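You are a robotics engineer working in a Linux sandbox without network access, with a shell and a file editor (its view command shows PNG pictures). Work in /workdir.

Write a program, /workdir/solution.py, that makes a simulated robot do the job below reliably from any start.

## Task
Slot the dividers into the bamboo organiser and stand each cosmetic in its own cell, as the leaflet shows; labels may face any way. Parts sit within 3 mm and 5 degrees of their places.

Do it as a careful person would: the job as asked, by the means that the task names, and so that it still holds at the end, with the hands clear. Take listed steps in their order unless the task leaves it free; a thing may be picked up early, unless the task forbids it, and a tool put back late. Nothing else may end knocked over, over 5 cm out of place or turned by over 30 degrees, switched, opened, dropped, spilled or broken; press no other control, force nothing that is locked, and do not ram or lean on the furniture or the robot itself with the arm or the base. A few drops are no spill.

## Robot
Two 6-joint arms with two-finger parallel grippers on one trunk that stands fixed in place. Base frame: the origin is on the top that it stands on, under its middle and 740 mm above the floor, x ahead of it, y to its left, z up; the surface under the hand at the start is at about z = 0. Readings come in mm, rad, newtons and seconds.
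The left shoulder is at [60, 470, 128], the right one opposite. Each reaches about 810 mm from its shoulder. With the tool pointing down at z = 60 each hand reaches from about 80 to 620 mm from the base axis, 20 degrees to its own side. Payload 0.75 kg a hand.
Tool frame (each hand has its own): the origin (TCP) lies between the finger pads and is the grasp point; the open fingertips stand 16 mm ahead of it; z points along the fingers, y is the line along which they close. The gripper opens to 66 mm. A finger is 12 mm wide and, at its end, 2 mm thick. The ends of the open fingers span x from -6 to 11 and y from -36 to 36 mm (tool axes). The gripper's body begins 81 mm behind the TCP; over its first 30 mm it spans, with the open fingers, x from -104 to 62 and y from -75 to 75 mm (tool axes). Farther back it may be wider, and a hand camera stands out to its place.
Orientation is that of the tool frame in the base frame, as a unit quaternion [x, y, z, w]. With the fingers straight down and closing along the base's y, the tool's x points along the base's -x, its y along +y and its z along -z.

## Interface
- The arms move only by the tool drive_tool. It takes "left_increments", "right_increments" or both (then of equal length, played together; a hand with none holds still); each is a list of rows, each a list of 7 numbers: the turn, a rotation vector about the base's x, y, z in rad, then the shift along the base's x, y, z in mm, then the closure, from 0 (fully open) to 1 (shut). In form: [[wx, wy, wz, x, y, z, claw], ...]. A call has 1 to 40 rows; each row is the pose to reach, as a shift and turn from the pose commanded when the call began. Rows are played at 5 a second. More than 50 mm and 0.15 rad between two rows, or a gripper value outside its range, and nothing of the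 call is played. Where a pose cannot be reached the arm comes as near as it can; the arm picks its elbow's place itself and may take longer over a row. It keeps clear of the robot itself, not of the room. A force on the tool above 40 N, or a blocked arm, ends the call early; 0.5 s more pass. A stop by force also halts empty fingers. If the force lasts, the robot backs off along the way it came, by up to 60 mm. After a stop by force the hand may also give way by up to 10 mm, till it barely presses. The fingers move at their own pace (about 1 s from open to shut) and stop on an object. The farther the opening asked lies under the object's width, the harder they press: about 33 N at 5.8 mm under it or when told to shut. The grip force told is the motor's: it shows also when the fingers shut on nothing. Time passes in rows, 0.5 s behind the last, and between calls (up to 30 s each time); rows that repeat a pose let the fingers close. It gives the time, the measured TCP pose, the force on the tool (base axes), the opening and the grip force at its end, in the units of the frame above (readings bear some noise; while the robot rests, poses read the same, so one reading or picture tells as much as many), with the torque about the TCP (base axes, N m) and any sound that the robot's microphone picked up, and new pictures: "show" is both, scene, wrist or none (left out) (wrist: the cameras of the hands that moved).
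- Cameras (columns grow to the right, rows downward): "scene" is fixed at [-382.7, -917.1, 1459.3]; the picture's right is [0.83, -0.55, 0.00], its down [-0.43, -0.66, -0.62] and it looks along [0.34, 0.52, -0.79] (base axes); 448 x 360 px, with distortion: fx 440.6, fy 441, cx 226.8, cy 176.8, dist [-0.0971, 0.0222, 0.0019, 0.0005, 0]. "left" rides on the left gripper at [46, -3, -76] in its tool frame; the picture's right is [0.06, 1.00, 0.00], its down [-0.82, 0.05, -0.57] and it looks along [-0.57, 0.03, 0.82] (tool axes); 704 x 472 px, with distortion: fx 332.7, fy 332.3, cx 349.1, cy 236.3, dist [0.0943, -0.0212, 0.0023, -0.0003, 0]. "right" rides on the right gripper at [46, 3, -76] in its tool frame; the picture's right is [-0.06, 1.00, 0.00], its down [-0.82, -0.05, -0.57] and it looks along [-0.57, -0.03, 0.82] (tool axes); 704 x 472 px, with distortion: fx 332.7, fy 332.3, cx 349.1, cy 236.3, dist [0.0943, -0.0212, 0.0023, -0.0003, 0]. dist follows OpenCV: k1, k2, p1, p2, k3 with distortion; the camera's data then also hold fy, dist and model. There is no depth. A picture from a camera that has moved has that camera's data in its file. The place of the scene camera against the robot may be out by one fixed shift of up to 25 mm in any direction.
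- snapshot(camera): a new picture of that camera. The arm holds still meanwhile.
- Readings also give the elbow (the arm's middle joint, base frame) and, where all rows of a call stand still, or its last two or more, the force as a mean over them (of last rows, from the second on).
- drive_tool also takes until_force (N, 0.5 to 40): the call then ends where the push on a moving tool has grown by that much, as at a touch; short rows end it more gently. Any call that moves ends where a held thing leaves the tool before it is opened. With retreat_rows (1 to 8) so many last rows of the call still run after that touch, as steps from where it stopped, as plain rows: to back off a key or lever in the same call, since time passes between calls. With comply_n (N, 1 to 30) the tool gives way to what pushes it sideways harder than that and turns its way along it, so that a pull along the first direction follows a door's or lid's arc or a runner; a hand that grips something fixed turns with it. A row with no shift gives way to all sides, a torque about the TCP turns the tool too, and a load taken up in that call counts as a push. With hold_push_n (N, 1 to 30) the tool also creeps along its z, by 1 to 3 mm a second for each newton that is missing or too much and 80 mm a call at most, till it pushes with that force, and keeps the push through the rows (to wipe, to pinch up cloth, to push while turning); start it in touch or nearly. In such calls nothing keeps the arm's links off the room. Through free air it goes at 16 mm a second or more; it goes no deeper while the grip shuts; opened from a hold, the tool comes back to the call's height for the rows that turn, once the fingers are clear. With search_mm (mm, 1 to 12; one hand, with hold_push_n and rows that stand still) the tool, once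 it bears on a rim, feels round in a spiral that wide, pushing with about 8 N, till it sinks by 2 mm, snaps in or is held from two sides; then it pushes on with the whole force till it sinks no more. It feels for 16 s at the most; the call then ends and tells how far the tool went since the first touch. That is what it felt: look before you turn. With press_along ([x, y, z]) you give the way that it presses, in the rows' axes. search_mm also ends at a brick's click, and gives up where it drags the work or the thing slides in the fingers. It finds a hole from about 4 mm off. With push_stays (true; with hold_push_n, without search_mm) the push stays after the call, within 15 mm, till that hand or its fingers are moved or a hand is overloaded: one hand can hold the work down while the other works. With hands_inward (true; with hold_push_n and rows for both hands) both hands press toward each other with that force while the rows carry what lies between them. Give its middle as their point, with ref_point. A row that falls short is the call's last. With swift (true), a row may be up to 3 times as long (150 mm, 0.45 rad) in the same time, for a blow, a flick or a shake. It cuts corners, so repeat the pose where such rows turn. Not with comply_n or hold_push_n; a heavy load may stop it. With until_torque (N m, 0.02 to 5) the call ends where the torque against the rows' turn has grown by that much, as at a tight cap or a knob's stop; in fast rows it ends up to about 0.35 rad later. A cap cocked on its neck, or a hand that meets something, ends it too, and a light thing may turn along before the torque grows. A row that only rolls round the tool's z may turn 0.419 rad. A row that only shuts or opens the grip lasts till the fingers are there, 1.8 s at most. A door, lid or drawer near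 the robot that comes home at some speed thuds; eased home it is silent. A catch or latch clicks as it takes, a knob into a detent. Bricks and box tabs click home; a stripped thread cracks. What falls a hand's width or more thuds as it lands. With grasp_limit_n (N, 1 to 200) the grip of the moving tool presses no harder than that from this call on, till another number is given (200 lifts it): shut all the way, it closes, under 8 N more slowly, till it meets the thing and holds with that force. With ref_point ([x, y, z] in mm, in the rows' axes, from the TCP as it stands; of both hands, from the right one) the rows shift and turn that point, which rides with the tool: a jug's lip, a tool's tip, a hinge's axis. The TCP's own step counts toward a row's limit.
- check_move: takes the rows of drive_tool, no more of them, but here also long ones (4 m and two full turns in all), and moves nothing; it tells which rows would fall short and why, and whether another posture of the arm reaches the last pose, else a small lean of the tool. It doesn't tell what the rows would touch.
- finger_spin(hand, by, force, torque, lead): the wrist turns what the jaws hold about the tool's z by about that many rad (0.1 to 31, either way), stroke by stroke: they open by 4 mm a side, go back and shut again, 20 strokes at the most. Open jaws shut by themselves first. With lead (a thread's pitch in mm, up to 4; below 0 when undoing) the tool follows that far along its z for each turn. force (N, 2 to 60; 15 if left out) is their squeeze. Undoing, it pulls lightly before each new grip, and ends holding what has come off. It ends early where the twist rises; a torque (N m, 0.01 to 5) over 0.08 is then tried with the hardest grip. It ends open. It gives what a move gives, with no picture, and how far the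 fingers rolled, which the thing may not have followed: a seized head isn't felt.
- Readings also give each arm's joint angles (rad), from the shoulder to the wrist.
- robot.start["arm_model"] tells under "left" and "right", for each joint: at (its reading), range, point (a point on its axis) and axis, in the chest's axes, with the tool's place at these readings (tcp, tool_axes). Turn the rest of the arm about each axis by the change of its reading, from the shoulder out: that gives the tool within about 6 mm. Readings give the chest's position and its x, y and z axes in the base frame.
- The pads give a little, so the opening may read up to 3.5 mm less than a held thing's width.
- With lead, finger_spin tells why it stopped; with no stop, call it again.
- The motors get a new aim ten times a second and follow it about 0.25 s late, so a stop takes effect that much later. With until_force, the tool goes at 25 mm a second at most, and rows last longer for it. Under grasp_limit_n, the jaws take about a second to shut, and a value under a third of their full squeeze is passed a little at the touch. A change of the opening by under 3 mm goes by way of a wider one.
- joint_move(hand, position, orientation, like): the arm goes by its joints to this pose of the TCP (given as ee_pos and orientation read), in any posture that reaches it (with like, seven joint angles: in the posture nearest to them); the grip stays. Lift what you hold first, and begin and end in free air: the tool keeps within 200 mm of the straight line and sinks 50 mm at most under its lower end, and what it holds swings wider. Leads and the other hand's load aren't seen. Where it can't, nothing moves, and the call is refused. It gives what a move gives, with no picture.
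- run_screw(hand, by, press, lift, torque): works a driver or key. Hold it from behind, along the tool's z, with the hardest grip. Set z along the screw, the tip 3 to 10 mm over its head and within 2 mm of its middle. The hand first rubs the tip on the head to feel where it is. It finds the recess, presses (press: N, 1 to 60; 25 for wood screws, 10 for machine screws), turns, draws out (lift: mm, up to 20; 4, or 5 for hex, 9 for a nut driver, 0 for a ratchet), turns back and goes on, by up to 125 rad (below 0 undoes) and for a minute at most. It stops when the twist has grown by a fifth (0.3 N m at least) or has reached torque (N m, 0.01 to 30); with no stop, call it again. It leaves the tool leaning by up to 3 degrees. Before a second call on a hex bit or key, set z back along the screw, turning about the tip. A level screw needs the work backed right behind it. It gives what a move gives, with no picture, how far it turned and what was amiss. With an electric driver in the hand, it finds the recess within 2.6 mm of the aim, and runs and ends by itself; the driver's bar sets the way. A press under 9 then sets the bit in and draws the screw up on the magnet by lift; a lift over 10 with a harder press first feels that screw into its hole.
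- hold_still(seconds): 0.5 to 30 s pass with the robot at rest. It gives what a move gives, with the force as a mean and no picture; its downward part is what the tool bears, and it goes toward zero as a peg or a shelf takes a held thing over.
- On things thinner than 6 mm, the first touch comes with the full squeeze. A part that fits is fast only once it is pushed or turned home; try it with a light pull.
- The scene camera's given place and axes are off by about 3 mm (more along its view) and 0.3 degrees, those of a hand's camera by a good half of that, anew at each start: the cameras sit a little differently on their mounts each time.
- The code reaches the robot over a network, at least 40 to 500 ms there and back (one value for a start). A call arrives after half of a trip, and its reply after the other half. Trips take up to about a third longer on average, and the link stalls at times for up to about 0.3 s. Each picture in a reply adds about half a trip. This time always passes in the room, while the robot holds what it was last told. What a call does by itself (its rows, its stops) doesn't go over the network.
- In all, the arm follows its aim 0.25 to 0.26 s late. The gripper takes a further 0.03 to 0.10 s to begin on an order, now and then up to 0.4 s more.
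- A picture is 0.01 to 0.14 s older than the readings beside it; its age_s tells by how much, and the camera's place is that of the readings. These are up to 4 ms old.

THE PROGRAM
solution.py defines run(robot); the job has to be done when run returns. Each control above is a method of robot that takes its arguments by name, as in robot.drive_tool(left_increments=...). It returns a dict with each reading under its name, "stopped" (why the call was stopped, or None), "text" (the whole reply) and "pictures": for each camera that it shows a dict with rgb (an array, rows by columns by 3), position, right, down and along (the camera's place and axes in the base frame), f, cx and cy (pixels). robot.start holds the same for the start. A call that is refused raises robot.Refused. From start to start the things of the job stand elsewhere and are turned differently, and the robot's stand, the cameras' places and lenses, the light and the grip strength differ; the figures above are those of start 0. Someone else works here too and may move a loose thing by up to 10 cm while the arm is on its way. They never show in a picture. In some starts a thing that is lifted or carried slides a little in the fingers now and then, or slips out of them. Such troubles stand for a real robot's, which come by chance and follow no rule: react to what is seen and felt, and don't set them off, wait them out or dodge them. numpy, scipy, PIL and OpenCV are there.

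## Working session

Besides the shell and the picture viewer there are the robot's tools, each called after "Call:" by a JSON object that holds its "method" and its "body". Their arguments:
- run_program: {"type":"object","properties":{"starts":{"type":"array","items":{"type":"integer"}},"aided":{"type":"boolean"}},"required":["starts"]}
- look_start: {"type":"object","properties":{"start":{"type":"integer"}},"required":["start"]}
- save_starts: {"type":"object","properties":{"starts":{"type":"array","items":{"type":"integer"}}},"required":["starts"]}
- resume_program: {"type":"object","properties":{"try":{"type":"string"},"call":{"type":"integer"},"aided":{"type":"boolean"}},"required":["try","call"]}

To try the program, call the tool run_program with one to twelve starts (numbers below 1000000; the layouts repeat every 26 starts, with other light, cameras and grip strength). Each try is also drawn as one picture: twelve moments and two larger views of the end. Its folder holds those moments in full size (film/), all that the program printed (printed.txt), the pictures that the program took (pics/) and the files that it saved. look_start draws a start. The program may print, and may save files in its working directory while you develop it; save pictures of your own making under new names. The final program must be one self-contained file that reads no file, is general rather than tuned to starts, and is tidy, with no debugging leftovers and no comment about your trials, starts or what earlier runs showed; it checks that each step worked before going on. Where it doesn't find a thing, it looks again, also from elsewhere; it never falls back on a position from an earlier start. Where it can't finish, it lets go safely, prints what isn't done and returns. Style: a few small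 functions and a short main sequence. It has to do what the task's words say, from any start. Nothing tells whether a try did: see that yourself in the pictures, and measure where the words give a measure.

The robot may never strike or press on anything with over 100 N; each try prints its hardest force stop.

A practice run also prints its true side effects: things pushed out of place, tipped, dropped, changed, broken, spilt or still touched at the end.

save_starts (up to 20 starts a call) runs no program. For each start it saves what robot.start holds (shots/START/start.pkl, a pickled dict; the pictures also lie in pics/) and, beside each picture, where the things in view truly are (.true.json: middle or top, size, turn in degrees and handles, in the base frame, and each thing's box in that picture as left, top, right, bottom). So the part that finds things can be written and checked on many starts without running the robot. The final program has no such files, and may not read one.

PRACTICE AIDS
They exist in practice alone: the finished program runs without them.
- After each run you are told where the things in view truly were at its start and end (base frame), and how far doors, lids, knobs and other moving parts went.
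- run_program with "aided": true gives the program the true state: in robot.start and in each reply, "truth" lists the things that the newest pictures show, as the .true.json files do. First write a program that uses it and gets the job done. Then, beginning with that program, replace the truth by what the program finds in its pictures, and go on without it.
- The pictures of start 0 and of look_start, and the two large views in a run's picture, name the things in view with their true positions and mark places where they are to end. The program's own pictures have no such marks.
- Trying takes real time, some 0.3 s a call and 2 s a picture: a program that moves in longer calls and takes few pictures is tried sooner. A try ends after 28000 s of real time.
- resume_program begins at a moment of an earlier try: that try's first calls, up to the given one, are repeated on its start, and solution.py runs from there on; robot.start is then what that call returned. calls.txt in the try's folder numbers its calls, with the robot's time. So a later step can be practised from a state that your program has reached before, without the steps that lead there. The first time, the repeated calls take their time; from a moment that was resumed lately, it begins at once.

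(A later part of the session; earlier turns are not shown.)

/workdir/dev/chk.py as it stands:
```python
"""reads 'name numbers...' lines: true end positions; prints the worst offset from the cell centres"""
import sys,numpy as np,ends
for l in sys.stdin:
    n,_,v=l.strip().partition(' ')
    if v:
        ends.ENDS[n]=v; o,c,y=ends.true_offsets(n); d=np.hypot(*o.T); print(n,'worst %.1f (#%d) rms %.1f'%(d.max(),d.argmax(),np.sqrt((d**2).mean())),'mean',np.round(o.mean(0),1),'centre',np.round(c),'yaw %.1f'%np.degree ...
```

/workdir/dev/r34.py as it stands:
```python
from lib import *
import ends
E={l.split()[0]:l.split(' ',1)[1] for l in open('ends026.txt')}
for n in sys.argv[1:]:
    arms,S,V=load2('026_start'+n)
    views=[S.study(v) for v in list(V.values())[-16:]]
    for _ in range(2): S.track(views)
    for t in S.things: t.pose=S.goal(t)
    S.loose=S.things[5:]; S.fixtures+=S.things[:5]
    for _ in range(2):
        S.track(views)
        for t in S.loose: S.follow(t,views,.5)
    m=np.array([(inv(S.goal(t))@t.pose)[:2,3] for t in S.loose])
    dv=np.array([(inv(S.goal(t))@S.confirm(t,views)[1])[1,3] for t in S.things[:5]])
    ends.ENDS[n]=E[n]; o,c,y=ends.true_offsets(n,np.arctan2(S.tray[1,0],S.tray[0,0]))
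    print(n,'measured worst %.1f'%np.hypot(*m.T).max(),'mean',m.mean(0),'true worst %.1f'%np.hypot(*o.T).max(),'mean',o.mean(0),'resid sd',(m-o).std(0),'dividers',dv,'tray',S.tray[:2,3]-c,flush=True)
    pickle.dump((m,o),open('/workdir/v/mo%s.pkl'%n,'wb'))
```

```bash
cd /workdir && cat src/z_main.py src/d_kit.py src/g_scene.py
```

```text
# ---------------------------------------------------------------- the job

# Places from which the left and the right camera look over the table: x, y, z, yaw and tilt.
USUAL = [[(130, 140, 260, -30, 10), (150, 90, 230, -105, 0), (120, 160, 230, -15, 0), (180, 150, 250, 55, 0),
          (470, 300, 220, -105, 0), (420, 280, 260, -165, 10), (430, 80, 280, 180, 25)],
         [(130, -170, 240, 30, 10), (140, -150, 220, 90, 5), (100, -210, 220, -30, 0), (440, -110, 280, -90, 15), (390, -70, 230, -45, 5),
          (150, -340, 270, 45, 10), (460, -410, 230, 75, 0), (430, -340, 280, 120, 10), (350, -400, 230, 150, 5)]]
ELSEWHERE = [[(300, 190, 240, 0, 0), (400, 140, 250, 110, 15), (260, 30, 230, 15, 0), (260, 80, 230, -70, 5), (300, 200, 250, -140, 5)],
             [(260, -300, 250, 0, 0), (200, -120, 250, -50, 0), (270, -100, 240, 60, 5), (390, -120, 250, 150, 15),
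              (420, -250, 260, 165, 10), (300, -330, 250, 90, 0)]]


def survey(arms, places):
    """Pictures of the whole table. Both hands have to be up, and end parked."""
    views = []
    for arm, stops in (arms[1], []), *zip(arms, places):
        for stop in stops:
            arm.follow([arm.joints_for(stance(*stop))], 35, 0)
            views.append(arm.look())
        arm.follow([arm.joints_for(parking(arm))], 35, 0)
    return views


def search(scene, views):
    """Find what is missing, if need be with more pictures from other places."""
    scene.find_missing(views)
    if scene.missing():
        scene.find_missing(views + [scene.study(view) for view in survey(scene.arms, ELSEWHERE)], LIKELY)


def explore(arms):
    """Look over the table for the first time."""
    views = survey(arms, USUAL)
    try:
        scene = Scene(arms, views)
    except Trouble:
        views += survey(arms, ELSEWHERE)
        scene = Scene(arms, views)
    search(scene, views)
    return scene


def take_stock(scene):
    """Withdraw the hands, look over the table again and find whatever is no longer where it was."""
    for arm in sorted(scene.arms, key=lambda one: -one.tool[2, 3]):
        withdraw(scene, arm)
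    views = [scene.study(view) for view in survey(scene.arms, USUAL)]
    scene.track(views)
    scene.loose = [thing for thing in scene.loose if scene.follow(thing, views, 0.5 if scene.contains(thing.pose) else 0.8)]
    scene.fixtures = [thing for thing in scene.fixtures if thing not in scene.things or scene.confirm(thing, views)[0] > 0.5]
    note("gone", [thing.name for thing in scene.missing()])
    search(scene, views)
    note("offsets", np.array([(inv(scene.goal(thing)) @ thing.pose)[:2, 3] for thing in scene.loose if scene.contains(thing.pose)]).ravel())


def misplaced(scene, thing):
    """How far a thing's middle is from its place; a tilt counts by what it adds at the ends."""
    middle = shift(z=thing.height / 2)
    return norm((thing.pose @ middle - scene.goal(thing) @ middle)[:3, 3]) + 40 * leaning(thing.pose)


def unfinished(scene, within):
    return [thing for thing in scene.things if thing in scene.missing() or misplaced(scene, thing) > within]


def next_thing(scene):
    """The next thing in the leaflet's order; a cosmetic that keeps failing lets others go first. None if there is no going on."""
    todo = unfinished(scene, 2.0)
    step = todo[:1] if any(isinstance(thing, Divider) for thing in todo) else todo
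    return min((thing for thing in step if thing in scene.loose and thing.tries < 12), key=lambda one: one.tries // 4, default=None)


def advance(scene, thing):
    """Move a thing once, after clearing away unfinished cosmetics, or close neighbours, that are in the way."""
    for _ in range(4):
        movable = [one for one in scene.loose if isinstance(one, Cosmetic)
                   and (misplaced(scene, one) > 2 or norm((one.pose - thing.pose)[:2, 3]) < PITCH - 2)]
        first, move = next_move(scene, thing, scene.goal(thing), movable)
        carry_out(scene, first, move)
        if first is thing:
            return


def work(scene):
    """Put things in their places for as long as that goes well. A divider that is in becomes a fixture."""
    while thing := next_thing(scene):
        thing.tries += 1
        advance(scene, thing)
        if isinstance(thing, Divider) and misplaced(scene, thing) < 3:
            thing.pose = scene.goal(thing)
            scene.loose.remove(thing)
            scene.fixtures.append(thing)


def run(robot):
    try:
        scene = explore([Arm(robot, side) for side in ("left", "right")])
    except Trouble as trouble:
        return print("Nothing is done:", trouble)
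    for _ in range(20):
        attempt(work, scene)
        looked = attempt(take_stock, scene) or attempt(take_stock, scene)
        if not (looked and unfinished(scene, 2.3) and next_thing(scene)):
            break
    left = ", ".join(thing.name for thing in unfinished(scene, 3.0))
    print(f"Not done: {left}." if left else "Done.")
    note("worst", max(misplaced(scene, thing) for thing in scene.things if thing.pose is not None))
# ---------------------------------------------------------------- the organiser and the calibration

FELT, FLOOR, RIM, PITCH = 8.0, 16.0, 48.0, 44.0
TRAY_OUTLINE = np.vstack([rectangle(72.1, 94.1, RIM), rectangle(63.9, 85.9, RIM, -1)])
BOARD_OUTLINE = rectangle(139.2, 359.4, 7.4, -1)


def spot_tray(view):
    """Search a picture for the organiser's rim; returns its rough pose in the camera's frame."""
    across = np.arange(-300, 300, 2.0)
    grid = np.stack(np.broadcast_arrays(across, across[:, None], RIM), -1)
    x, y = np.abs(np.meshgrid(np.arange(-80, 81, 2.0), np.arange(-102, 103, 2.0)))
    depth = np.maximum(x - 68, y - 90)
    template = ((np.abs(depth) <= 4) - 0.5 * (np.abs(depth) <= 10)).astype(np.float32)
    wood, best = woodiness(view.rgb) * view.free, (-np.inf, None)
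    for plane in flat(320, 0, deg(np.arange(-15, 16, 3.0))[:, None], np.arange(-30, 31, 10.0)).reshape(-1, 4, 4):
        rectified = sample(wood, view.project(carry(plane, grid)))
        _, score, _, (column, row) = cv2.minMaxLoc(cv2.matchTemplate(rectified, template, cv2.TM_CCORR))
        if score > best[0]:
            best = score, plane @ shift(across[column] + 80, across[row] + 102)
    return inv(view.camera) @ best[1]


def lock_on(view):
    """The organiser's pose in the camera's frame, or None if the picture does not show it."""
    rough = spot_tray(view) @ shift(z=RIM)
    sight = view, lambda p: placed(rough @ twist(p) @ shift(z=-RIM), TRAY_OUTLINE), np.arange(6), view.shows
    step, share = fit_edges([sight], np.zeros(6), [0.06] * 3 + [10] * 3, (10, 7, 5, 3, 2), woodiness)
    note("lock", view.arm.side, step, share)
    return rough @ twist(step) @ shift(z=-RIM) if share > 0.6 else None


def finger_sight(view, used):
    """The fingers' own edges, which tell how the camera sits on the hand."""
    marks = np.vstack([np.vstack([edge(0.6 * a + 0.4 * b, b, (0, -a[1], 0), 4), edge(b, c, (0, -a[1], 0), 3), edge(c, d, (30, 0, 0), 4)])
                       for a, b, c, d, *_ in view.fingers()])
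    return view, lambda p: placed(inv(view.arm.mount @ twist(p)), marks), used, lambda points: np.full(len(points), True)


def calibrate(arms, views):
    """Find how both arms differ from their readings, along with the poses of the organiser and its board."""
    prior = np.r_[np.zeros(48), 320, 0, 0, 20, 0, 0]
    spread = np.r_[ARM_DOUBT, ARM_DOUBT, 200, 200, 0.2, 3, 3, 0.01]

    def sight(view):
        def outline(p):
            tray = inv(view.camera_for(p[:, :24])) @ flat(*p[:, 24:27].T)
            return np.concatenate([placed(tray, TRAY_OUTLINE), placed(tray @ flat(*p[:, 27:].T), BOARD_OUTLINE)], 1)
        return view, outline, np.r_[24 * arms.index(view.arm) + np.arange(24), 48:54], view.shows

    def first_lock(arm):
        for view in views:
            if view.arm is arm and (pose := lock_on(view)) is not None:
                return sight(view), placed(pose, TRAY_OUTLINE)[::20, 0]
        raise Trouble(f"the {arm.side} camera does not find the organiser")

    def mismatch(state):
        p = prior + state * spread
        return np.r_[np.ravel([outline(p[None, used])[0, ::20, 0][:len(rim)] - rim for (_, outline, used, _), rim in locks]), state]

    locks = [first_lock(arm) for arm in arms]
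    start = prior + least_squares(mismatch, np.zeros(54)).x * spread
    sights = [sight(view) for view in views] + [finger_sight(view, 24 * arms.index(view.arm) + np.arange(18, 24)) for view in views]
    found, _ = fit_edges(sights, prior, spread, (14, 12, 10, 7, 5, 3, 2, 2), woodiness, start)
    note("calibration", np.degrees(found[[0, 1, 2, 3, 4, 5, 24, 25, 26, 27, 28, 29]]), found[48:])
    for arm, error in zip(arms, found[:48].reshape(2, 24)):
        arm.error = error
    for view in views:
        view.align()
    return flat(*found[48:51]), flat(*found[48:51]) @ flat(*found[51:])
# ---------------------------------------------------------------- the scene

SURE, LIKELY = 0.85, 0.72
SPOTS = np.moveaxis(np.mgrid[20:680:6.0, -540:480:6, 12:100:8], 0, -1)
# Where in the organiser the leaflet wants the long dividers, the short ones and the cosmetics.
SEATS = ([flat(x, 0, deg(90), FLOOR) for x in (PITCH / 2, -PITCH / 2)] + [flat(0, y, 0, FLOOR) for y in (-PITCH, 0, PITCH)]
         + [shift(PITCH * (1 - k // 4), PITCH * (1.5 - k % 4), FLOOR) for k in range(len(COSMETICS))])


class Scene:
    """What is known of the table: the fixtures, and where each loose thing is."""

    def __init__(self, arms, views):
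        self.arms, (self.tray, self.board) = arms, calibrate(arms, views)
        sheet = [edge((-60, y, 0), (-60, y, 300), (0, -y / 210, 0), 10) for y in (-210, 210)]
        sheet += [edge((-60, -210, 0), (-60, 210, 0), (0, 0, 1), 10)]
        lip = np.vstack([rectangle(121, 90, 6, step=6), rectangle(114, 83, 6, -1, step=6)])
        leaflet = Block("leaflet", self.board @ shift(172, 0, 5.7) @ turn("y", deg(30)) @ shift(60), (120, 420, 300), np.vstack(sheet))
        rim = Block("tub", self.board @ shift(74, -519, 84), (242, 180, 6), lip[(np.abs(lip[:, 0, :2]) < (96, 65)).any(1)])
        for thing in leaflet, rim:
            refit(thing, views, [], (0, 0, 0.02, 4, 4, 0), (7, 5, 3, 2))
        self.backdrops = [leaflet, rim] + [Block("tub", rim.pose @ shift(z=-84), size) for size in ((228, 166, 90), (200, 140, 135))]
        self.floors = [Block("table", shift(z=-100), (4000, 4000, 100)), Block("board", self.board, (289, 730, FELT)),
                       Block("organiser", self.tray, (144, 188, FLOOR))]
        sides = [Block("organiser", self.tray @ shift(x, y), (144 if y else 8, 188 if x else 8, RIM))
                 for x, y in ((68, 0), (-68, 0), (0, 90), (0, -90))]
        body = [Round("trunk", shift(), [(0, 700, 52, 52, None)])]
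        body += [Round("shoulder", shift(60, y), [(0, 12, 105, 105, None), (12, 180, 68, 68, None)]) for y in (-470, 470)]
        self.fixtures = self.backdrops + self.floors + sides + [Block("wall", self.board @ shift(y=680), (2000, 200, 1500))] + body
        self.loose, self.mishaps = [], []
        self.things = self.find_dividers([self.study(view) for view in views]) + [Cosmetic(name) for name in COSMETICS]

    def goal(self, thing):
        return self.tray @ SEATS[self.things.index(thing)]

    def missing(self):
        return [thing for thing in self.things if thing not in self.others()]

    def others(self, *things):
        return [other for other in self.fixtures + self.loose if other not in things]

    def partner(self, arm):
        return self.arms[arm is self.arms[0]]

    def study(self, view):
        view.tints = tints(view, self.board)
        view.likeness = likeness(view, self.floors[1], self.backdrops)
        return view

    def look(self, arm):
        return self.study(arm.look())

    def ground(self, points):
        """The height of whatever a thing would stand on there."""
        return np.max([(np.abs(carry(inv(floor.pose), points)[..., :2]) < floor.half[:2]).all(-1) * (floor.pose[2, 3] + floor.height)
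                       for floor in self.floors], 0)

    def track(self, views, search=True):
        """Follow the organiser, which slides when it is nudged, with all that it holds. Returns its displacement.

        It is searched for afresh only in pictures that can show the whole of its rim.
        """
        def fit(pose, hiding):
            rim = Block("rim", flat(*pose[:2, 3], np.arctan2(pose[1, 0], pose[0, 0])), (0, 0, 2 * RIM), TRAY_OUTLINE)
            return refit(rim, views, hiding, (0, 0, 0.01, 1.5, 1.5, 0.7), (8, 6, 4, 3, 2)), rim.pose

        share, pose = fit(self.tray, self.others())
        for view in views:
            if search and share < 0.65 and view.covers(self.tray[:3, 3]) and (locked := lock_on(view)) is not None:
                share, pose = max((share, pose), fit(view.camera @ locked, []), key=lambda one: one[0] - 0.1 * (one[1] is not pose))
        moved = shift(z=-pose[2, 3]) @ pose @ inv(self.tray) if share > 0.45 else np.eye(4)
        for thing in self.others():
            if thing.name == "organiser" or self.contains(thing.pose):
                thing.pose = moved @ thing.pose
        self.tray = moved @ self.tray
        return moved

    def contains(self, pose):
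        """Whether a thing with this pose stands in the organiser."""
        return all(np.abs((inv(self.tray) @ pose)[:3, 3] - (0, 0, FLOOR)) < (64, 86, 7))

    def confirm(self, thing, views):
        """How surely the pictures show a thing at or close by where it is thought to be, and its pose there."""
        trial, sway, plain, found = copy(thing), 0.03 * (leaning(thing.pose) > 0.01), isinstance(thing, Divider), []
        slotted = plain and self.contains(thing.pose)
        spread, frame = ((0, 0.02, 0, 0, 0.7, 2), thing.pose) if slotted else ((sway, sway, 0.03, 2.5, 2.5, 30 * sway), None)
        for offset in rings(*(() if plain else (11, 22)), count=8):
            trial.pose = shift(*offset) @ thing.pose
            share = refit(trial, views, self.others(thing), spread, (8, 6, 4, 3, 2), frame)
            sureness = 4 * share - 0.85 if plain else share + colour_match(trial, trial.pose[None], views)[0]
            found.append((sureness - 0.1 * offset.any(), trial.pose))
            if found[-1][0] > 1.05:
                break
        note("confirm", thing.name, max(one[0] for one in found), found[0][0], step_between(thing.pose, max(found, key=lambda one: one[0])[1]) * SHOW)
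        return max(found, key=lambda one: one[0])

    def follow(self, thing, views, enough):
        """Move a thing to where the pictures show it close by. Returns whether they do."""
        sureness, pose = self.confirm(thing, views)
        if sureness > enough:
            thing.pose = pose
        return sureness > enough

    def grounded(self, thing, poses):
        """The poses of a cosmetic let down to the ground, or across the dividers, and made upright where they nearly are."""
        middle = shift(z=thing.height / 2)
        upright = shift(*(poses @ middle)[:, :3, 3].T) @ inv(middle)
        poses = np.where(leaning(poses)[:, None, None] < deg(12), upright, poses)
        axis, lean = carry(poses, np.r_[0, thing.profile[0, 1:]][:, None] * [0, 0, 1]), np.sin(leaning(poses))[:, None]
        ground = np.where((self.ground(axis) > FLOOR - 1) & (lean > 0.85), RIM + 4, self.ground(axis))
        return shift(z=(ground + thing.profile[1] * lean - axis[..., 2]).max(1)) @ poses

    def best_pose(self, thing, poses, views):
        """The pose that best matches a cosmetic's colours, after some rounds of shaking the best of the given ones."""
        chance, middle, others = np.random.default_rng(0), shift(z=thing.height / 2), self.others(thing)
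        for size in 0.7 ** np.arange(6):
            poses = self.grounded(thing, poses)
            room = clearance(others, carry(poses, np.linspace(10, thing.height - 10, 5)[:, None] * [0, 0, 1])).min(1)
            scores = colour_match(thing, poses, views) - 0.02 * np.maximum(7 - room, 0)
            best = poses[scores.argmax()]
            sway = 0.2 * (leaning(best) > 0.01)
            shakes = chance.normal(size=(80, 6)) * [sway, sway, 0, 5, 5, 5] * size * (np.arange(80) > 0)[:, None]
            poses = best @ middle @ twist(shakes) @ inv(middle)
        return scores.max(), best

    def pin_down(self, thing, views):
        """Fit a cosmetic to its edges, trying it turned and either end up unless it stands. Returns how sure the fit is."""
        starts, spread, found = thing.pose[None], (0, 0, 0, 3, 3, 0), []
        if leaning(thing.pose) > 0.01:
            ends = np.array([np.eye(4), *shift(z=[thing.height, sum(thing.badge)]) @ turn("x", np.pi)])
            hub = shift(*(thing.pose @ shift(z=np.mean(thing.badge)))[:3, 3])
            turned = hub @ turn("z", np.arange(-2, 3) / 4) @ inv(hub) @ thing.pose
            starts, spread = (turned[:, None, None] @ ends[:, None] @ shift(z=[-4.0, 0, 4])).reshape(-1, 4, 4), (0.1, 0.1, 0.1, 3, 3, 1.5)
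        scores = colour_match(thing, starts, views)
        for thing.pose in starts[scores > scores.max() - 0.2]:
            share = refit(thing, views, self.others(thing), spread, (6, 4, 3, 2))
            found.append((share + 0.5 * colour_match(thing, thing.pose[None], views)[0], ring_match(thing, views), thing.pose))
        sureness, _, thing.pose = max(found, key=lambda one: one[0] + 2 * one[1])
        note("pin", thing.name, len(found), sureness, wrong_shade(thing, views))
        return sureness - 4 * wrong_shade(thing, views)

    def fallen_poses(self, thing, votes):
        """Different poses in which a cosmetic lies or leans, the best first by the votes for its colours along its axis."""
        z = np.linspace(8, thing.height - 4, 8)
        colours, axis = colour_at(thing, z), z[:, None] * [0, 0, 1]
        anchors = np.array([spot for colour in set(colours) for spot in peaks(SPOTS, votes[..., colour], 12, 20)])
        attitudes = turn("z", deg(np.arange(0, 360, 15.0)))[:, None] @ turn("y", deg([25, 45, 65, 90, 120, 150, 180]))
        poses = self.grounded(thing, (shift(*anchors.T)[:, None, None, None] @ attitudes[:, :, None] @ shift(z=-z)).reshape(-1, 4, 4))
        cells = np.clip(np.rint((carry(poses, axis) - SPOTS[0, 0, 0]) / (6, 6, 8)), 0, np.array(SPOTS.shape[:3]) - 1).astype(int)
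        scores = np.sqrt(np.maximum(votes[(*np.moveaxis(cells, -1, 0), colours)], 0)).sum(1)
        return peaks(carry(poses, axis[[0, -1]]).reshape(-1, 6), scores, 14, 30, poses)

    def find_cosmetic(self, thing, votes, views):
        """Look for a cosmetic, standing or fallen, where its colours are. Returns how sure it is."""
        levels = np.flatnonzero(SPOTS[0, 0, :, 2] < thing.height)
        standing = votes[:, :, levels, colour_at(thing, SPOTS[0, 0, levels, 2] - FELT / 2)].sum(-1)
        found = []
        for spot, fallen in zip(peaks(SPOTS[:, :, 0], standing, 14), self.fallen_poses(thing, votes)):
            for pose in shift(*spot), fallen:
                near = [view for view in views if view.covers(pose[:3, 3])]
                thing.pose = self.best_pose(thing, pose[None], near)[1]
                found.append((self.pin_down(thing, near), thing.pose))
                if found[-1][0] > SURE:
                    break
            sureness, thing.pose = max(found, key=lambda one: one[0])
            if sureness > SURE:
                break
        votes[thing.distance(SPOTS) < 4] = 0
        return sureness

    def find_missing(self, views, enough=SURE):
        """Search the table for whatever is missing, the plain-coloured cosmetics last."""
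        for thing in self.missing():
            if isinstance(thing, Divider) and self.find_fallen_divider(thing, views) > SURE:
                self.loose.append(thing)
        cosmetics = [thing for thing in self.missing() if isinstance(thing, Cosmetic)]
        if cosmetics:
            votes = colour_votes(views, SPOTS) * (clearance(self.others(), SPOTS) > 3)[..., None]
            for thing in sorted(cosmetics, key=lambda one: one.sections[1][4] in ("gold", "brown") or one.sections[0][4] == "white"):
                if self.find_cosmetic(thing, votes, views) > enough:
                    self.loose.append(thing)
        note("missing", [thing.name for thing in self.missing()])

    def likely_poses(self, thing, pictures):
        """Poses of a divider, lying in any way around where it was last known, that match its colour."""
        chance, middle, others = np.random.default_rng(0), shift(z=thing.half[2]), self.others(thing, *self.floors)
        x, y = chance.normal(thing.pose[:2, 3], 110, (30000, 2)).T
        z, yaw, roll = chance.uniform((0, 0, 0), (65, np.pi, np.pi), (30000, 3)).T
        poses = flat(np.maximum(x, 60), y, yaw, z) @ turn("x", roll) @ inv(middle)
        for size in 0.7 ** np.arange(9):
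            scores = wood_match(thing, poses, pictures)
            poses, scores = poses[np.argsort(-scores)[:1500]], np.sort(scores)[::-1][:1500]
            points = carry(poses, thing.shell)
            overlap = np.clip(5 - clearance(others, points), 0, 5).mean(1) + np.maximum(self.ground(points) - points[..., 2], 0).mean(1)
            best = np.array([*peaks((poses @ middle * (30, 10, 10, 1)).reshape(-1, 16), scores - 0.15 * overlap, 30, 15, poses @ middle)])
            shakes = chance.normal(size=(30, 50, 6)) * [0.4, 0.15, 0.15, 20, 10, 10] * size * (np.arange(50) > 0)[:, None]
            poses = (best[:, None] @ twist(shakes) @ inv(middle)).reshape(-1, 4, 4)
        return best @ inv(middle)

    def find_fallen_divider(self, thing, views):
        """Fit a divider to its edges from the likely poses, then shifted and either way up. Returns how sure it is."""
        middle, others = shift(z=thing.half[2]), self.others(thing)
        pictures = [(view, wood_seen(view, thing, others)) for view in views]

        def fit(pose):
            thing.pose = pose
            share = refit(thing, views, others, (0.15, 0.08, 0.08, 8, 5, 5), (12, 9, 7, 5, 3, 2), pose @ middle)
            return share + 0.5 * wood_match(thing, thing.pose[None], pictures)[0], thing.pose

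        _, pose = max(map(fit, [self.goal(thing), *self.likely_poses(thing, pictures)]), key=lambda one: one[0])
        variants = pose @ middle @ shift([[-6.0], [0], [6]]) @ turn("x", np.array([0, np.pi])) @ inv(middle)
        sureness, thing.pose = max(map(fit, variants.reshape(-1, 4, 4)), key=lambda one: one[0])
        note("fallen", thing.name, sureness, (thing.pose @ middle)[:3].T.ravel())
        return sureness

    def find_dividers(self, views):
        """The dividers that stand on the board, the long ones first."""
        across, along = np.arange(-150, 150.0), np.arange(-370, 370.0)
        grid = carry(self.board, np.stack(np.broadcast_arrays(across, along[:, None], FELT + 32), -1))
        wood, seen = 0, 0.5
        for view in views:
            pixels = view.project(grid)
            warmth = np.clip((view.tints[..., 0] - view.tints[..., 1] - 0.1) / 0.3, 0, 1)
            wood, seen = wood + sample(warmth * view.free, pixels), seen + sample(view.free, pixels)
        wood = np.float32((wood / seen) ** 3 * (clearance(self.fixtures, grid) > 15))

        def fit(thing, others):
            return refit(thing, views, self.fixtures + others, (0, 0, 0.02, 2, 5, 0), (6, 4, 3, 2, 2))

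        def guess(kind, column):
            thing = Divider(kind, None)
            within, beyond = (cv2.blur(wood, (5, int(2 * thing.half[0]) + more))[:, column] for more in (0, 30))
            thing.pose = self.board @ flat(across[column], along[np.argmax(1.3 * within - 0.3 * beyond)], deg(90), FELT)
            pictures = [(view, wood_seen(view, thing, [])) for view in views]
            return fit(thing, []) + wood_match(thing, thing.pose[None], pictures)[0], thing

        columns = peaks(across[:, None], cv2.blur(wood, (5, 127)).max(0), 5, 20, np.arange(len(across)))
        pairs = sorted(((guess("long", column), guess("short", column)) for column in columns), key=lambda pair: pair[1][0] - pair[0][0])
        found = [pair[rank > 1][1] for rank, pair in enumerate(pairs)]
        note("kinds", np.array([[one[0] for one in pair] for pair in pairs]).ravel())
        if min(fit(thing, found) for thing in found) < 0.4:
            raise Trouble("not all dividers are to be seen")
        self.fixtures += [Block("stand", thing.pose @ shift(x), (14, 21, 12)) for thing in found for x in (-45, 45)]
        self.loose += found
        return found


def leaning(pose):
    return np.arccos(np.clip(pose[..., 2, 2], -1, 1))
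```

```bash
cd /workdir/dev && export OMP_NUM_THREADS=1 OPENBLAS_NUM_THREADS=1 && nproc && sed -e 's/ends026/ends029/; s/026_start/029_start/' r34.py > r37.py && time (echo 223 224 225 226 227 228 229 230 231 232 233 234 | xargs -n1 -P4 python r37.py)
```

```text
1
223 measured worst 1.2 mean [0.13 0.32] true worst 1.9 mean [-0.02  0.98] resid sd [0.38 0.23] dividers [ 0.02 -0.27 -0.14 -0.6  -1.28] tray [0.99 1.02]
225 measured worst 1.5 mean [-0.33  0.01] true worst 2.0 mean [-0.2   0.19] resid sd [0.21 0.26] dividers [-0.07  0.33  0.17  0.12 -0.68] tray [-1.95  0.26]
226 measured worst 2.0 mean [-0.41  0.41] true worst 2.9 mean [-0.51  1.49] resid sd [0.35 0.36] dividers [ 0.12  0.06 -1.07 -1.31 -1.09] tray [-2.77  0.89]
224 measured worst 1.9 mean [-0.37  0.06] true worst 2.5 mean [-0.56  0.84] resid sd [0.25 0.29] dividers [ 0.05  0.2  -1.13 -1.25 -1.32] tray [0.12 2.14]
229 measured worst 2.0 mean [-0.43  0.13] true worst 2.4 mean [-0.61  1.03] resid sd [0.57 0.41] dividers [-0.1   0.01 -1.33 -0.95 -1.05] tray [-0.68 -0.56]
227 measured worst 1.8 mean [ 0.16 -0.59] true worst 2.6 mean [-0.29  0.41] resid sd [0.22 0.25] dividers [-0.11 -0.06 -1.39 -1.87 -1.03] tray [-5.78  2.54]
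228 measured worst 1.7 mean [ 0.33 -0.52] true worst 1.7 mean [0.22 0.21] resid sd [0.27 0.3 ] dividers [-0.08  0.01 -0.98 -1.27 -1.07] tray [-1.7   2.73]
230 measured worst 1.5 mean [0.1  0.06] true worst 2.5 mean [0.06 0.86] resid sd [0.53 0.57] dividers [ 0.05  0.06 -0.84 -1.7  -1.08] tray [7.67 0.33]
231 measured worst 2.2 mean [-0.56 -0.01] true worst 2.7 mean [-0.57  1.33] resid sd [0.5  0.35] dividers [-0.02 -0.08 -1.12 -1.19 -1.14] tray [0.15 3.89]
232 measured worst 2.0 mean [-0.32  0.19] true worst 2.7 mean [-0.46  0.9 ] resid sd [0.45 0.27] dividers [ 0.21  0.17 -0.39  0.05 -1.16] tray [-0.44 -3.04]
233 measured worst 1.3 mean [0.31 0.09] true worst 2.1 mean [-0.32  0.26] resid sd [0.39 0.29] dividers [-0.25 -0.3  -0.58 -0.51 -0.01] tray [1.15 0.5 ]
234 measured worst 2.2 mean [-0.55 -0.23] true worst 2.4 mean [-0.14  0.68] resid sd [0.32 0.33] dividers [ 0.07  0.15 -0.56 -1.04 -1.18] tray [ 0.3 -1.4]
real	4m52.594s
user	8m41.068s
sys	0m40.160s
```

```bash
cd /workdir && cmp solution.py runs/029_start232/solution.py && echo "solution.py is the validated build" && wc -l solution.py
```

```text
solution.py is the validated build
1592 solution.py
```

Call:
{"method": "run_program", "body": {"starts": [235,236,237,238,239,240]}}

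```text
start 235: the program ran to its end; ended at 1531 s after 662 calls; force stops 0; side effects: none; picture: runs/033_start235/film.png
truly, at the start (base frame, mm): long divider middle [253.0, 263.0, 26.0], turned -90.0 degrees; long divider middle [307.0, 263.0, 26.0], turned -90.0 degrees; short divider middle [361.0, 263.0, 26.0], turned -90.0 degrees; short divider middle [415.0, 263.0, 26.0], turned -90.0 degrees; short divider middle [469.0, 263.0, 26.0], turned -90.0 degrees; primer bottle middle [152.0, -273.0, 50.0], turned -135.0 degrees; face mist middle [226.0, -32.0, 62.0], turned -153.0 degrees; lip gloss middle [397.0, -297.0, 57.0], turned -90.0 degrees; kabuki brush middle [498.0, 35.0, 54.0], turned -153.0 degrees; red lipstick middle [509.0, -296.0, 46.0], turned 127.0 degrees; orange lipstick middle [464.0, -119.0, 46.0], turned -99.0 degrees; blush stick middle [478.0, -45.0, 43.0], turned -177.0 degrees; blue nail varnish middle [224.0, -94.0, 45.0], turned 77.0 degrees; yellow nail varnish middle [163.0, -211.0, 37.0], turned -141.0 degrees; pink t-shirt middle [434.0, -506.0, 41.0], its own corners (two of the hem, then the upper outer ends) [[515.0, -510.0, 6.0], [429.0, -529.0, 6.0], [413.0, -424.0, 15.0], [492.0, -565.0, 10.0]], the middle of its top edge [339.0, -453.0, 6.0], 16% lying open; small washing tub middle [440.0, -502.0, 45.0], turned 90.0 degrees
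truly, at the end (base frame, mm): long divider middle [358.0, 17.0, 34.0], turned 90.0 degrees; long divider middle [314.0, 17.0, 34.0], turned -90.0 degrees; short divider middle [336.0, 61.0, 34.0], turned 0.0 degrees; short divider middle [336.0, 17.0, 34.0], turned 0.0 degrees; short divider middle [337.0, -27.0, 34.0], turned 0.0 degrees; primer bottle middle [380.0, 84.0, 66.0], turned -105.0 degrees; face mist middle [380.0, 42.0, 70.0], turned -61.0 degrees; lip gloss middle [381.0, -2.0, 65.0], turned -74.0 degrees; kabuki brush middle [382.0, -48.0, 62.0], turned -135.0 degrees; red lipstick middle [336.0, 84.0, 54.0], turned 169.0 degrees; pink lipstick middle [336.0, 39.0, 54.0], turned -15.0 degrees; orange lipstick middle [336.0, -4.0, 54.0], turned -99.0 degrees; blush stick middle [336.0, -49.0, 51.0], turned -179.0 degrees; blue nail varnish middle [292.0, 82.0, 53.0], turned 89.0 degrees; green nail varnish middle [293.0, 40.0, 53.0], turned 59.0 degrees; yellow nail varnish middle [292.0, -2.0, 53.0], turned -141.0 degrees
Trouble: the face mist is not where it was
Done.

start 236: the program ran to its end; ended at 1420 s after 579 calls; force stops 0; side effects: none; picture: runs/033_start236/film.png
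truly, at the start (base frame, mm): long divider middle [253.0, 263.0, 26.0], turned -90.0 degrees; long divider middle [307.0, 263.0, 26.0], turned -90.0 degrees; short divider middle [361.0, 263.0, 26.0], turned -90.0 degrees; short divider middle [415.0, 263.0, 26.0], turned -90.0 degrees; short divider middle [469.0, 263.0, 26.0], turned -90.0 degrees; primer bottle middle [481.0, -141.0, 58.0], turned 111.0 degrees; face mist middle [458.0, 34.0, 62.0], turned -39.0 degrees; lip gloss middle [397.0, -297.0, 57.0], turned -90.0 degrees; kabuki brush middle [446.0, -379.0, 40.0], turned 51.0 degrees; red lipstick middle [190.0, 104.0, 38.0], turned -163.0 degrees; pink lipstick middle [301.0, -234.0, 46.0], turned 45.0 degrees; orange lipstick middle [457.0, -78.0, 46.0], turned -179.0 degrees; blush stick middle [168.0, -113.0, 35.0], turned -57.0 degrees; blue nail varnish middle [347.0, -112.0, 45.0], turned -114.0 degrees; green nail varnish middle [234.0, -392.0, 37.0], turned -47.0 degrees; yellow nail varnish middle [359.0, -258.0, 45.0], turned -88.0 degrees
truly, at the end (base frame, mm): long divider middle [321.0, 23.0, 34.0], turned 89.0 degrees; long divider middle [365.0, 22.0, 34.0], turned -91.0 degrees; short divider middle [344.0, 66.0, 34.0], turned -1.0 degrees; short divider middle [343.0, 22.0, 34.0], turned -1.0 degrees; short divider middle [341.0, -22.0, 34.0], turned -2.0 degrees; primer bottle middle [389.0, 87.0, 66.0], turned 124.0 degrees; face mist middle [387.0, 45.0, 70.0], turned -86.0 degrees; lip gloss middle [388.0, 2.0, 65.0], turned -77.0 degrees; kabuki brush middle [386.0, -42.0, 62.0], turned -164.0 degrees; red lipstick middle [345.0, 88.0, 54.0], turned 45.0 degrees; pink lipstick middle [344.0, 46.0, 54.0], turned 44.0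 degrees; orange lipstick middle [342.0, 1.0, 54.0], turned 179.0 degrees; blush stick middle [340.0, -42.0, 51.0], turned -58.0 degrees; blue nail varnish middle [300.0, 90.0, 53.0], turned -101.0 degrees; green nail varnish middle [299.0, 47.0, 53.0], turned 132.0 degrees; yellow nail varnish middle [297.0, 4.0, 53.0], turned 91.0 degrees
Done.

start 237: the program ran to its end; ended at 1149 s after 507 calls; force stops 0; side effects: none; picture: runs/033_start237/film.png
truly, at the start (base frame, mm): long divider middle [253.0, 313.0, 26.0], turned -90.0 degrees; long divider middle [307.0, 313.0, 26.0], turned -90.0 degrees; short divider middle [361.0, 313.0, 26.0], turned -90.0 degrees; short divider middle [415.0, 313.0, 26.0], turned -90.0 degrees; short divider middle [469.0, 313.0, 26.0], turned -90.0 degrees; primer bottle middle [465.0, 116.0, 58.0], turned -138.0 degrees; face mist middle [222.0, -313.0, 54.0], turned -44.0 degrees; lip gloss middle [397.0, -247.0, 57.0], turned -90.0 degrees; kabuki brush middle [479.0, -313.0, 46.0], turned 121.0 degrees; red lipstick middle [117.0, -218.0, 38.0], turned -98.0 degrees; pink lipstick middle [412.0, -313.0, 38.0], turned -87.0 degrees; orange lipstick middle [400.0, -186.0, 46.0], turned 49.0 degrees; blush stick middle [430.0, -96.0, 43.0], turned -34.0 degrees; blue nail varnish middle [268.0, -192.0, 45.0], turned -5.0 degrees; green nail varnish middle [125.0, -156.0, 37.0], turned -68.0 degrees; yellow nail varnish middle [494.0, -29.0, 45.0], turned 45.0 degrees
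truly, at the end (base frame, mm): long divider middle [363.0, 69.0, 34.0], turned 89.0 degrees; long divider middle [319.0, 70.0, 34.0], turned -91.0 degrees; short divider middle [342.0, 113.0, 34.0], turned 180.0 degrees; short divider middle [341.0, 69.0, 34.0], turned -1.0 degrees; short divider middle [341.0, 25.0, 34.0], turned -1.0 degrees; primer bottle middle [387.0, 135.0, 66.0], turned 12.0 degrees; face mist middle [387.0, 91.0, 70.0], turned -29.0 degrees; lip gloss middle [385.0, 48.0, 65.0], turned -76.0 degrees; kabuki brush middle [384.0, 4.0, 62.0], turned -29.0 degrees; red lipstick middle [341.0, 137.0, 54.0], turned -99.0 degrees; pink lipstick middle [341.0, 93.0, 54.0], turned 76.0 degrees; orange lipstick middle [340.0, 49.0, 54.0], turned 49.0 degrees; blush stick middle [339.0, 3.0, 51.0], turned -20.0 degrees; blue nail varnish middle [297.0, 137.0, 53.0], turned 175.0 degrees; green nail varnish middle [298.0, 93.0, 53.0], turned -69.0 degrees; yellow nail varnish middle [297.0, 50.0, 53.0], turned 45.0 degrees
Done.

start 238: the program ran to its end; ended at 1225 s after 503 calls; force stops 0; side effects: none; picture: runs/033_start238/film.png
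truly, at the start (base frame, mm): long divider middle [203.0, 313.0, 26.0], turned -90.0 degrees; long divider middle [257.0, 313.0, 26.0], turned -90.0 degrees; short divider middle [311.0, 313.0, 26.0], turned -90.0 degrees; short divider middle [365.0, 313.0, 26.0], turned -90.0 degrees; short divider middle [419.0, 313.0, 26.0], turned -90.0 degrees; primer bottle middle [291.0, -259.0, 58.0], turned 120.0 degrees; face mist middle [569.0, -213.0, 54.0], turned -124.0 degrees; lip gloss middle [347.0, -247.0, 57.0], turned -90.0 degrees; kabuki brush middle [428.0, -111.0, 54.0], turned 45.0 degrees; red lipstick middle [161.0, -335.0, 38.0], turned 114.0 degrees; pink lipstick middle [178.0, -21.0, 46.0], turned 68.0 degrees; orange lipstick middle [398.0, -182.0, 46.0], turned -155.0 degrees; blush stick middle [419.0, -287.0, 43.0], turned 96.0 degrees; blue nail varnish middle [353.0, -151.0, 45.0], turned -16.0 degrees; green nail varnish middle [93.0, -263.0, 14.0], turned 93.0 degrees; yellow nail varnish middle [298.0, -55.0, 45.0], turned -82.0 degrees
truly, at the end (base frame, mm): long divider middle [274.0, 78.0, 34.0], turned 89.0 degrees; long divider middle [318.0, 77.0, 34.0], turned 89.0 degrees; short divider middle [297.0, 122.0, 34.0], turned 179.0 degrees; short divider middle [295.0, 33.0, 34.0], turned -1.0 degrees; short divider middle [296.0, 77.0, 34.0], turned -1.0 degrees; primer bottle middle [340.0, 142.0, 66.0], turned 163.0 degrees; face mist middle [341.0, 97.0, 70.0], turned -110.0 degrees; lip gloss middle [339.0, 54.0, 65.0], turned -76.0 degrees; kabuki brush middle [340.0, 10.0, 62.0], turned -90.0 degrees; red lipstick middle [297.0, 143.0, 54.0], turned -82.0 degrees; pink lipstick middle [296.0, 97.0, 54.0], turned 158.0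 degrees; orange lipstick middle [295.0, 55.0, 54.0], turned 176.0 degrees; blush stick middle [294.0, 12.0, 51.0], turned -84.0 degrees; blue nail varnish middle [253.0, 145.0, 53.0], turned 14.0 degrees; green nail varnish middle [253.0, 101.0, 53.0], turned -71.0 degrees; yellow nail varnish middle [252.0, 55.0, 53.0], turned -69.0 degrees
Done.

start 239: the program ran to its end; ended at 1446 s after 655 calls; force stops 0; side effects: none; picture: runs/033_start239/film.png
truly, at the start (base frame, mm): long divider middle [203.0, 213.0, 26.0], turned -90.0 degrees; long divider middle [257.0, 213.0, 26.0], turned -90.0 degrees; short divider middle [311.0, 213.0, 26.0], turned -90.0 degrees; short divider middle [365.0, 213.0, 26.0], turned -90.0 degrees; short divider middle [419.0, 213.0, 26.0], turned -90.0 degrees; primer bottle middle [442.0, -336.0, 58.0], turned -132.0 degrees; face mist middle [405.0, -158.0, 62.0], turned -117.0 degrees; lip gloss middle [347.0, -347.0, 57.0], turned -90.0 degrees; kabuki brush middle [116.0, 12.0, 46.0], turned 14.0 degrees; red lipstick middle [285.0, -349.0, 46.0], turned 45.0 degrees; pink lipstick middle [231.0, -452.0, 38.0], turned 140.0 degrees; orange lipstick middle [177.0, -412.0, 38.0], turned 174.0 degrees; blue nail varnish middle [288.0, -421.0, 37.0], turned 76.0 degrees; yellow nail varnish middle [406.0, -74.0, 45.0], turned -173.0 degrees; pink t-shirt middle [384.0, -556.0, 41.0], its own corners (two of the hem, then the upper outer ends) [[465.0, -560.0, 6.0], [379.0, -579.0, 6.0], [363.0, -474.0, 15.0], [442.0, -615.0, 10.0]], the middle of its top edge [289.0, -503.0, 6.0], 16% lying open; small washing tub middle [390.0, -552.0, 45.0], turned 90.0 degrees
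truly, at the end (base frame, mm): long divider middle [314.0, -28.0, 34.0], turned 90.0 degrees; long divider middle [270.0, -28.0, 34.0], turned 90.0 degrees; short divider middle [292.0, -27.0, 34.0], turned 0.0 degrees; short divider middle [292.0, 16.0, 34.0], turned -180.0 degrees; short divider middle [292.0, -71.0, 34.0], turned -1.0 degrees; primer bottle middle [337.0, 39.0, 66.0], turned -116.0 degrees; face mist middle [336.0, -5.0, 70.0], turned 45.0 degrees; lip gloss middle [336.0, -49.0, 65.0], turned -59.0 degrees; kabuki brush middle [337.0, -92.0, 62.0], turned 45.0 degrees; red lipstick middle [292.0, 39.0, 54.0], turned -172.0 degrees; pink lipstick middle [293.0, -6.0, 54.0], turned 156.0 degrees; orange lipstick middle [291.0, -48.0, 54.0], turned 10.0 degrees; blush stick middle [291.0, -91.0, 51.0], turned -72.0 degrees; blue nail varnish middle [248.0, 41.0, 53.0], turned 18.0 degrees; green nail varnish middle [248.0, -4.0, 53.0], turned -177.0 degrees; yellow nail varnish middle [247.0, -48.0, 53.0], turned -128.0 degrees
Trouble: the right arm stopped short (stopped in row 9 (right hand): the held thing left the tool; the commanded pose is now the measured one)
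Trouble: the right arm stopped short (stopped in row 10 (right hand): the held thing left the tool; the commanded pose is now the measured one)
Done.

start 240: the program ran to its end; ended at 1258 s after 520 calls; force stops 0; side effects: none; picture: runs/033_start240/film.png
truly, at the start (base frame, mm): long divider middle [203.0, 313.0, 26.0], turned -90.0 degrees; long divider middle [257.0, 313.0, 26.0], turned -90.0 degrees; short divider middle [311.0, 313.0, 26.0], turned -90.0 degrees; short divider middle [365.0, 313.0, 26.0], turned -90.0 degrees; short divider middle [419.0, 313.0, 26.0], turned -90.0 degrees; primer bottle middle [407.0, 94.0, 58.0], turned -2.0 degrees; face mist middle [454.0, -173.0, 62.0], turned -127.0 degrees; lip gloss middle [347.0, -247.0, 57.0], turned -90.0 degrees; kabuki brush middle [99.0, -66.0, 46.0], turned 144.0 degrees; red lipstick middle [487.0, 103.0, 36.0], turned 23.0 degrees; pink lipstick middle [125.0, 38.0, 38.0], turned -81.0 degrees; orange lipstick middle [248.0, -92.0, 46.0], turned -79.0 degrees; blush stick middle [439.0, 5.0, 43.0], turned -111.0 degrees; blue nail varnish middle [375.0, -63.0, 45.0], turned -61.0 degrees; green nail varnish middle [387.0, -313.0, 37.0], turned -8.0 degrees; yellow nail varnish middle [114.0, -315.0, 37.0], turned 120.0 degrees
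truly, at the end (base frame, mm): long divider middle [267.0, 72.0, 34.0], turned -91.0 degrees; long divider middle [311.0, 71.0, 34.0], turned 89.0 degrees; short divider middle [289.0, 115.0, 34.0], turned -1.0 degrees; short divider middle [288.0, 27.0, 34.0], turned -1.0 degrees; short divider middle [289.0, 71.0, 34.0], turned 179.0 degrees; primer bottle middle [334.0, 137.0, 66.0], turned 147.0 degrees; face mist middle [334.0, 92.0, 70.0], turned -113.0 degrees; lip gloss middle [333.0, 50.0, 65.0], turned -75.0 degrees; kabuki brush middle [331.0, 5.0, 62.0], turned 54.0 degrees; red lipstick middle [288.0, 137.0, 54.0], turned 2.0 degrees; pink lipstick middle [288.0, 93.0, 54.0], turned 143.0 degrees; orange lipstick middle [288.0, 49.0, 54.0], turned -79.0 degrees; blush stick middle [288.0, 6.0, 51.0], turned -157.0 degrees; blue nail varnish middle [246.0, 136.0, 53.0], turned -60.0 degrees; green nail varnish middle [244.0, 94.0, 53.0], turned 172.0 degrees; yellow nail varnish middle [244.0, 50.0, 53.0], turned -60.0 degrees
Done.
```

```bash
cd /workdir/dev && cat > ends033.txt <<'E'
235 358 17 314 17 336 61 336 17 337 -27 380 84 380 42 381 -2 382 -48 336 84 336 39 336 -4 336 -49 292 82 293 40 292 -2
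236 321 23 365 22 344 66 343 22 341 -22 389 87 387 45 388 2 386 -42 345 88 344 46 342 1 340 -42 300 90 299 47 297 4
237 363 69 319 70 342 113 341 69 341 25 387 135 387 91 385 48 384 4 341 137 341 93 340 49 339 3 297 137 298 93 297 50
238 274 78 318 77 297 122 295 33 296 77 340 142 341 97 339 54 340 10 297 143 296 97 295 55 294 12 253 145 253 101 252 55
239 314 -28 270 -28 292 -27 292 16 292 -71 337 39 336 -5 336 -49 337 -92 292 39 293 -6 291 -48 291 -91 248 41 248 -4 247 -48
240 267 72 311 71 289 115 288 27 289 71 334 137 334 92 333 50 331 5 288 137 288 93 288 49 288 6 246 136 244 94 244 50
E
python chk.py < ends033.txt; grep -n "left the tool" ../runs/033_start239/calls.txt | cut -c1-220
```

```text
235 worst 3.4 (#10) rms 1.8 mean [0.2 1.1] centre [336.  17.] yaw 0.5
236 worst 3.7 (#2) rms 2.1 mean [-0.   1.6] centre [343.  22.] yaw -1.8
237 worst 2.2 (#10) rms 1.7 mean [-0.2  1.2] centre [341.  69.] yaw -0.8
238 worst 2.4 (#5) rms 1.3 mean [-0.1 -0.5] centre [296.  77.] yaw -1.3
239 worst 2.8 (#7) rms 1.7 mean [0.  1.2] centre [292. -28.] yaw 0.0
240 worst 1.8 (#8) rms 1.2 mean [-0.3  0. ] centre [289.  71.] yaw -0.8
```

Call:
{"method": "save_starts", "body": {"starts": [235,236,237,238,239,240]}}

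```text
shots/235: start.pkl, pics/000_scene.true.json, pics/000_right.true.json, pics/000_left.true.json
shots/236: start.pkl, pics/000_scene.true.json, pics/000_right.true.json, pics/000_left.true.json
shots/237: start.pkl, pics/000_scene.true.json, pics/000_right.true.json, pics/000_left.true.json
shots/238: start.pkl, pics/000_scene.true.json, pics/000_right.true.json, pics/000_left.true.json
shots/239: start.pkl, pics/000_scene.true.json, pics/000_right.true.json, pics/000_left.true.json
shots/240: start.pkl, pics/000_scene.true.json, pics/000_right.true.json, pics/000_left.true.json
```

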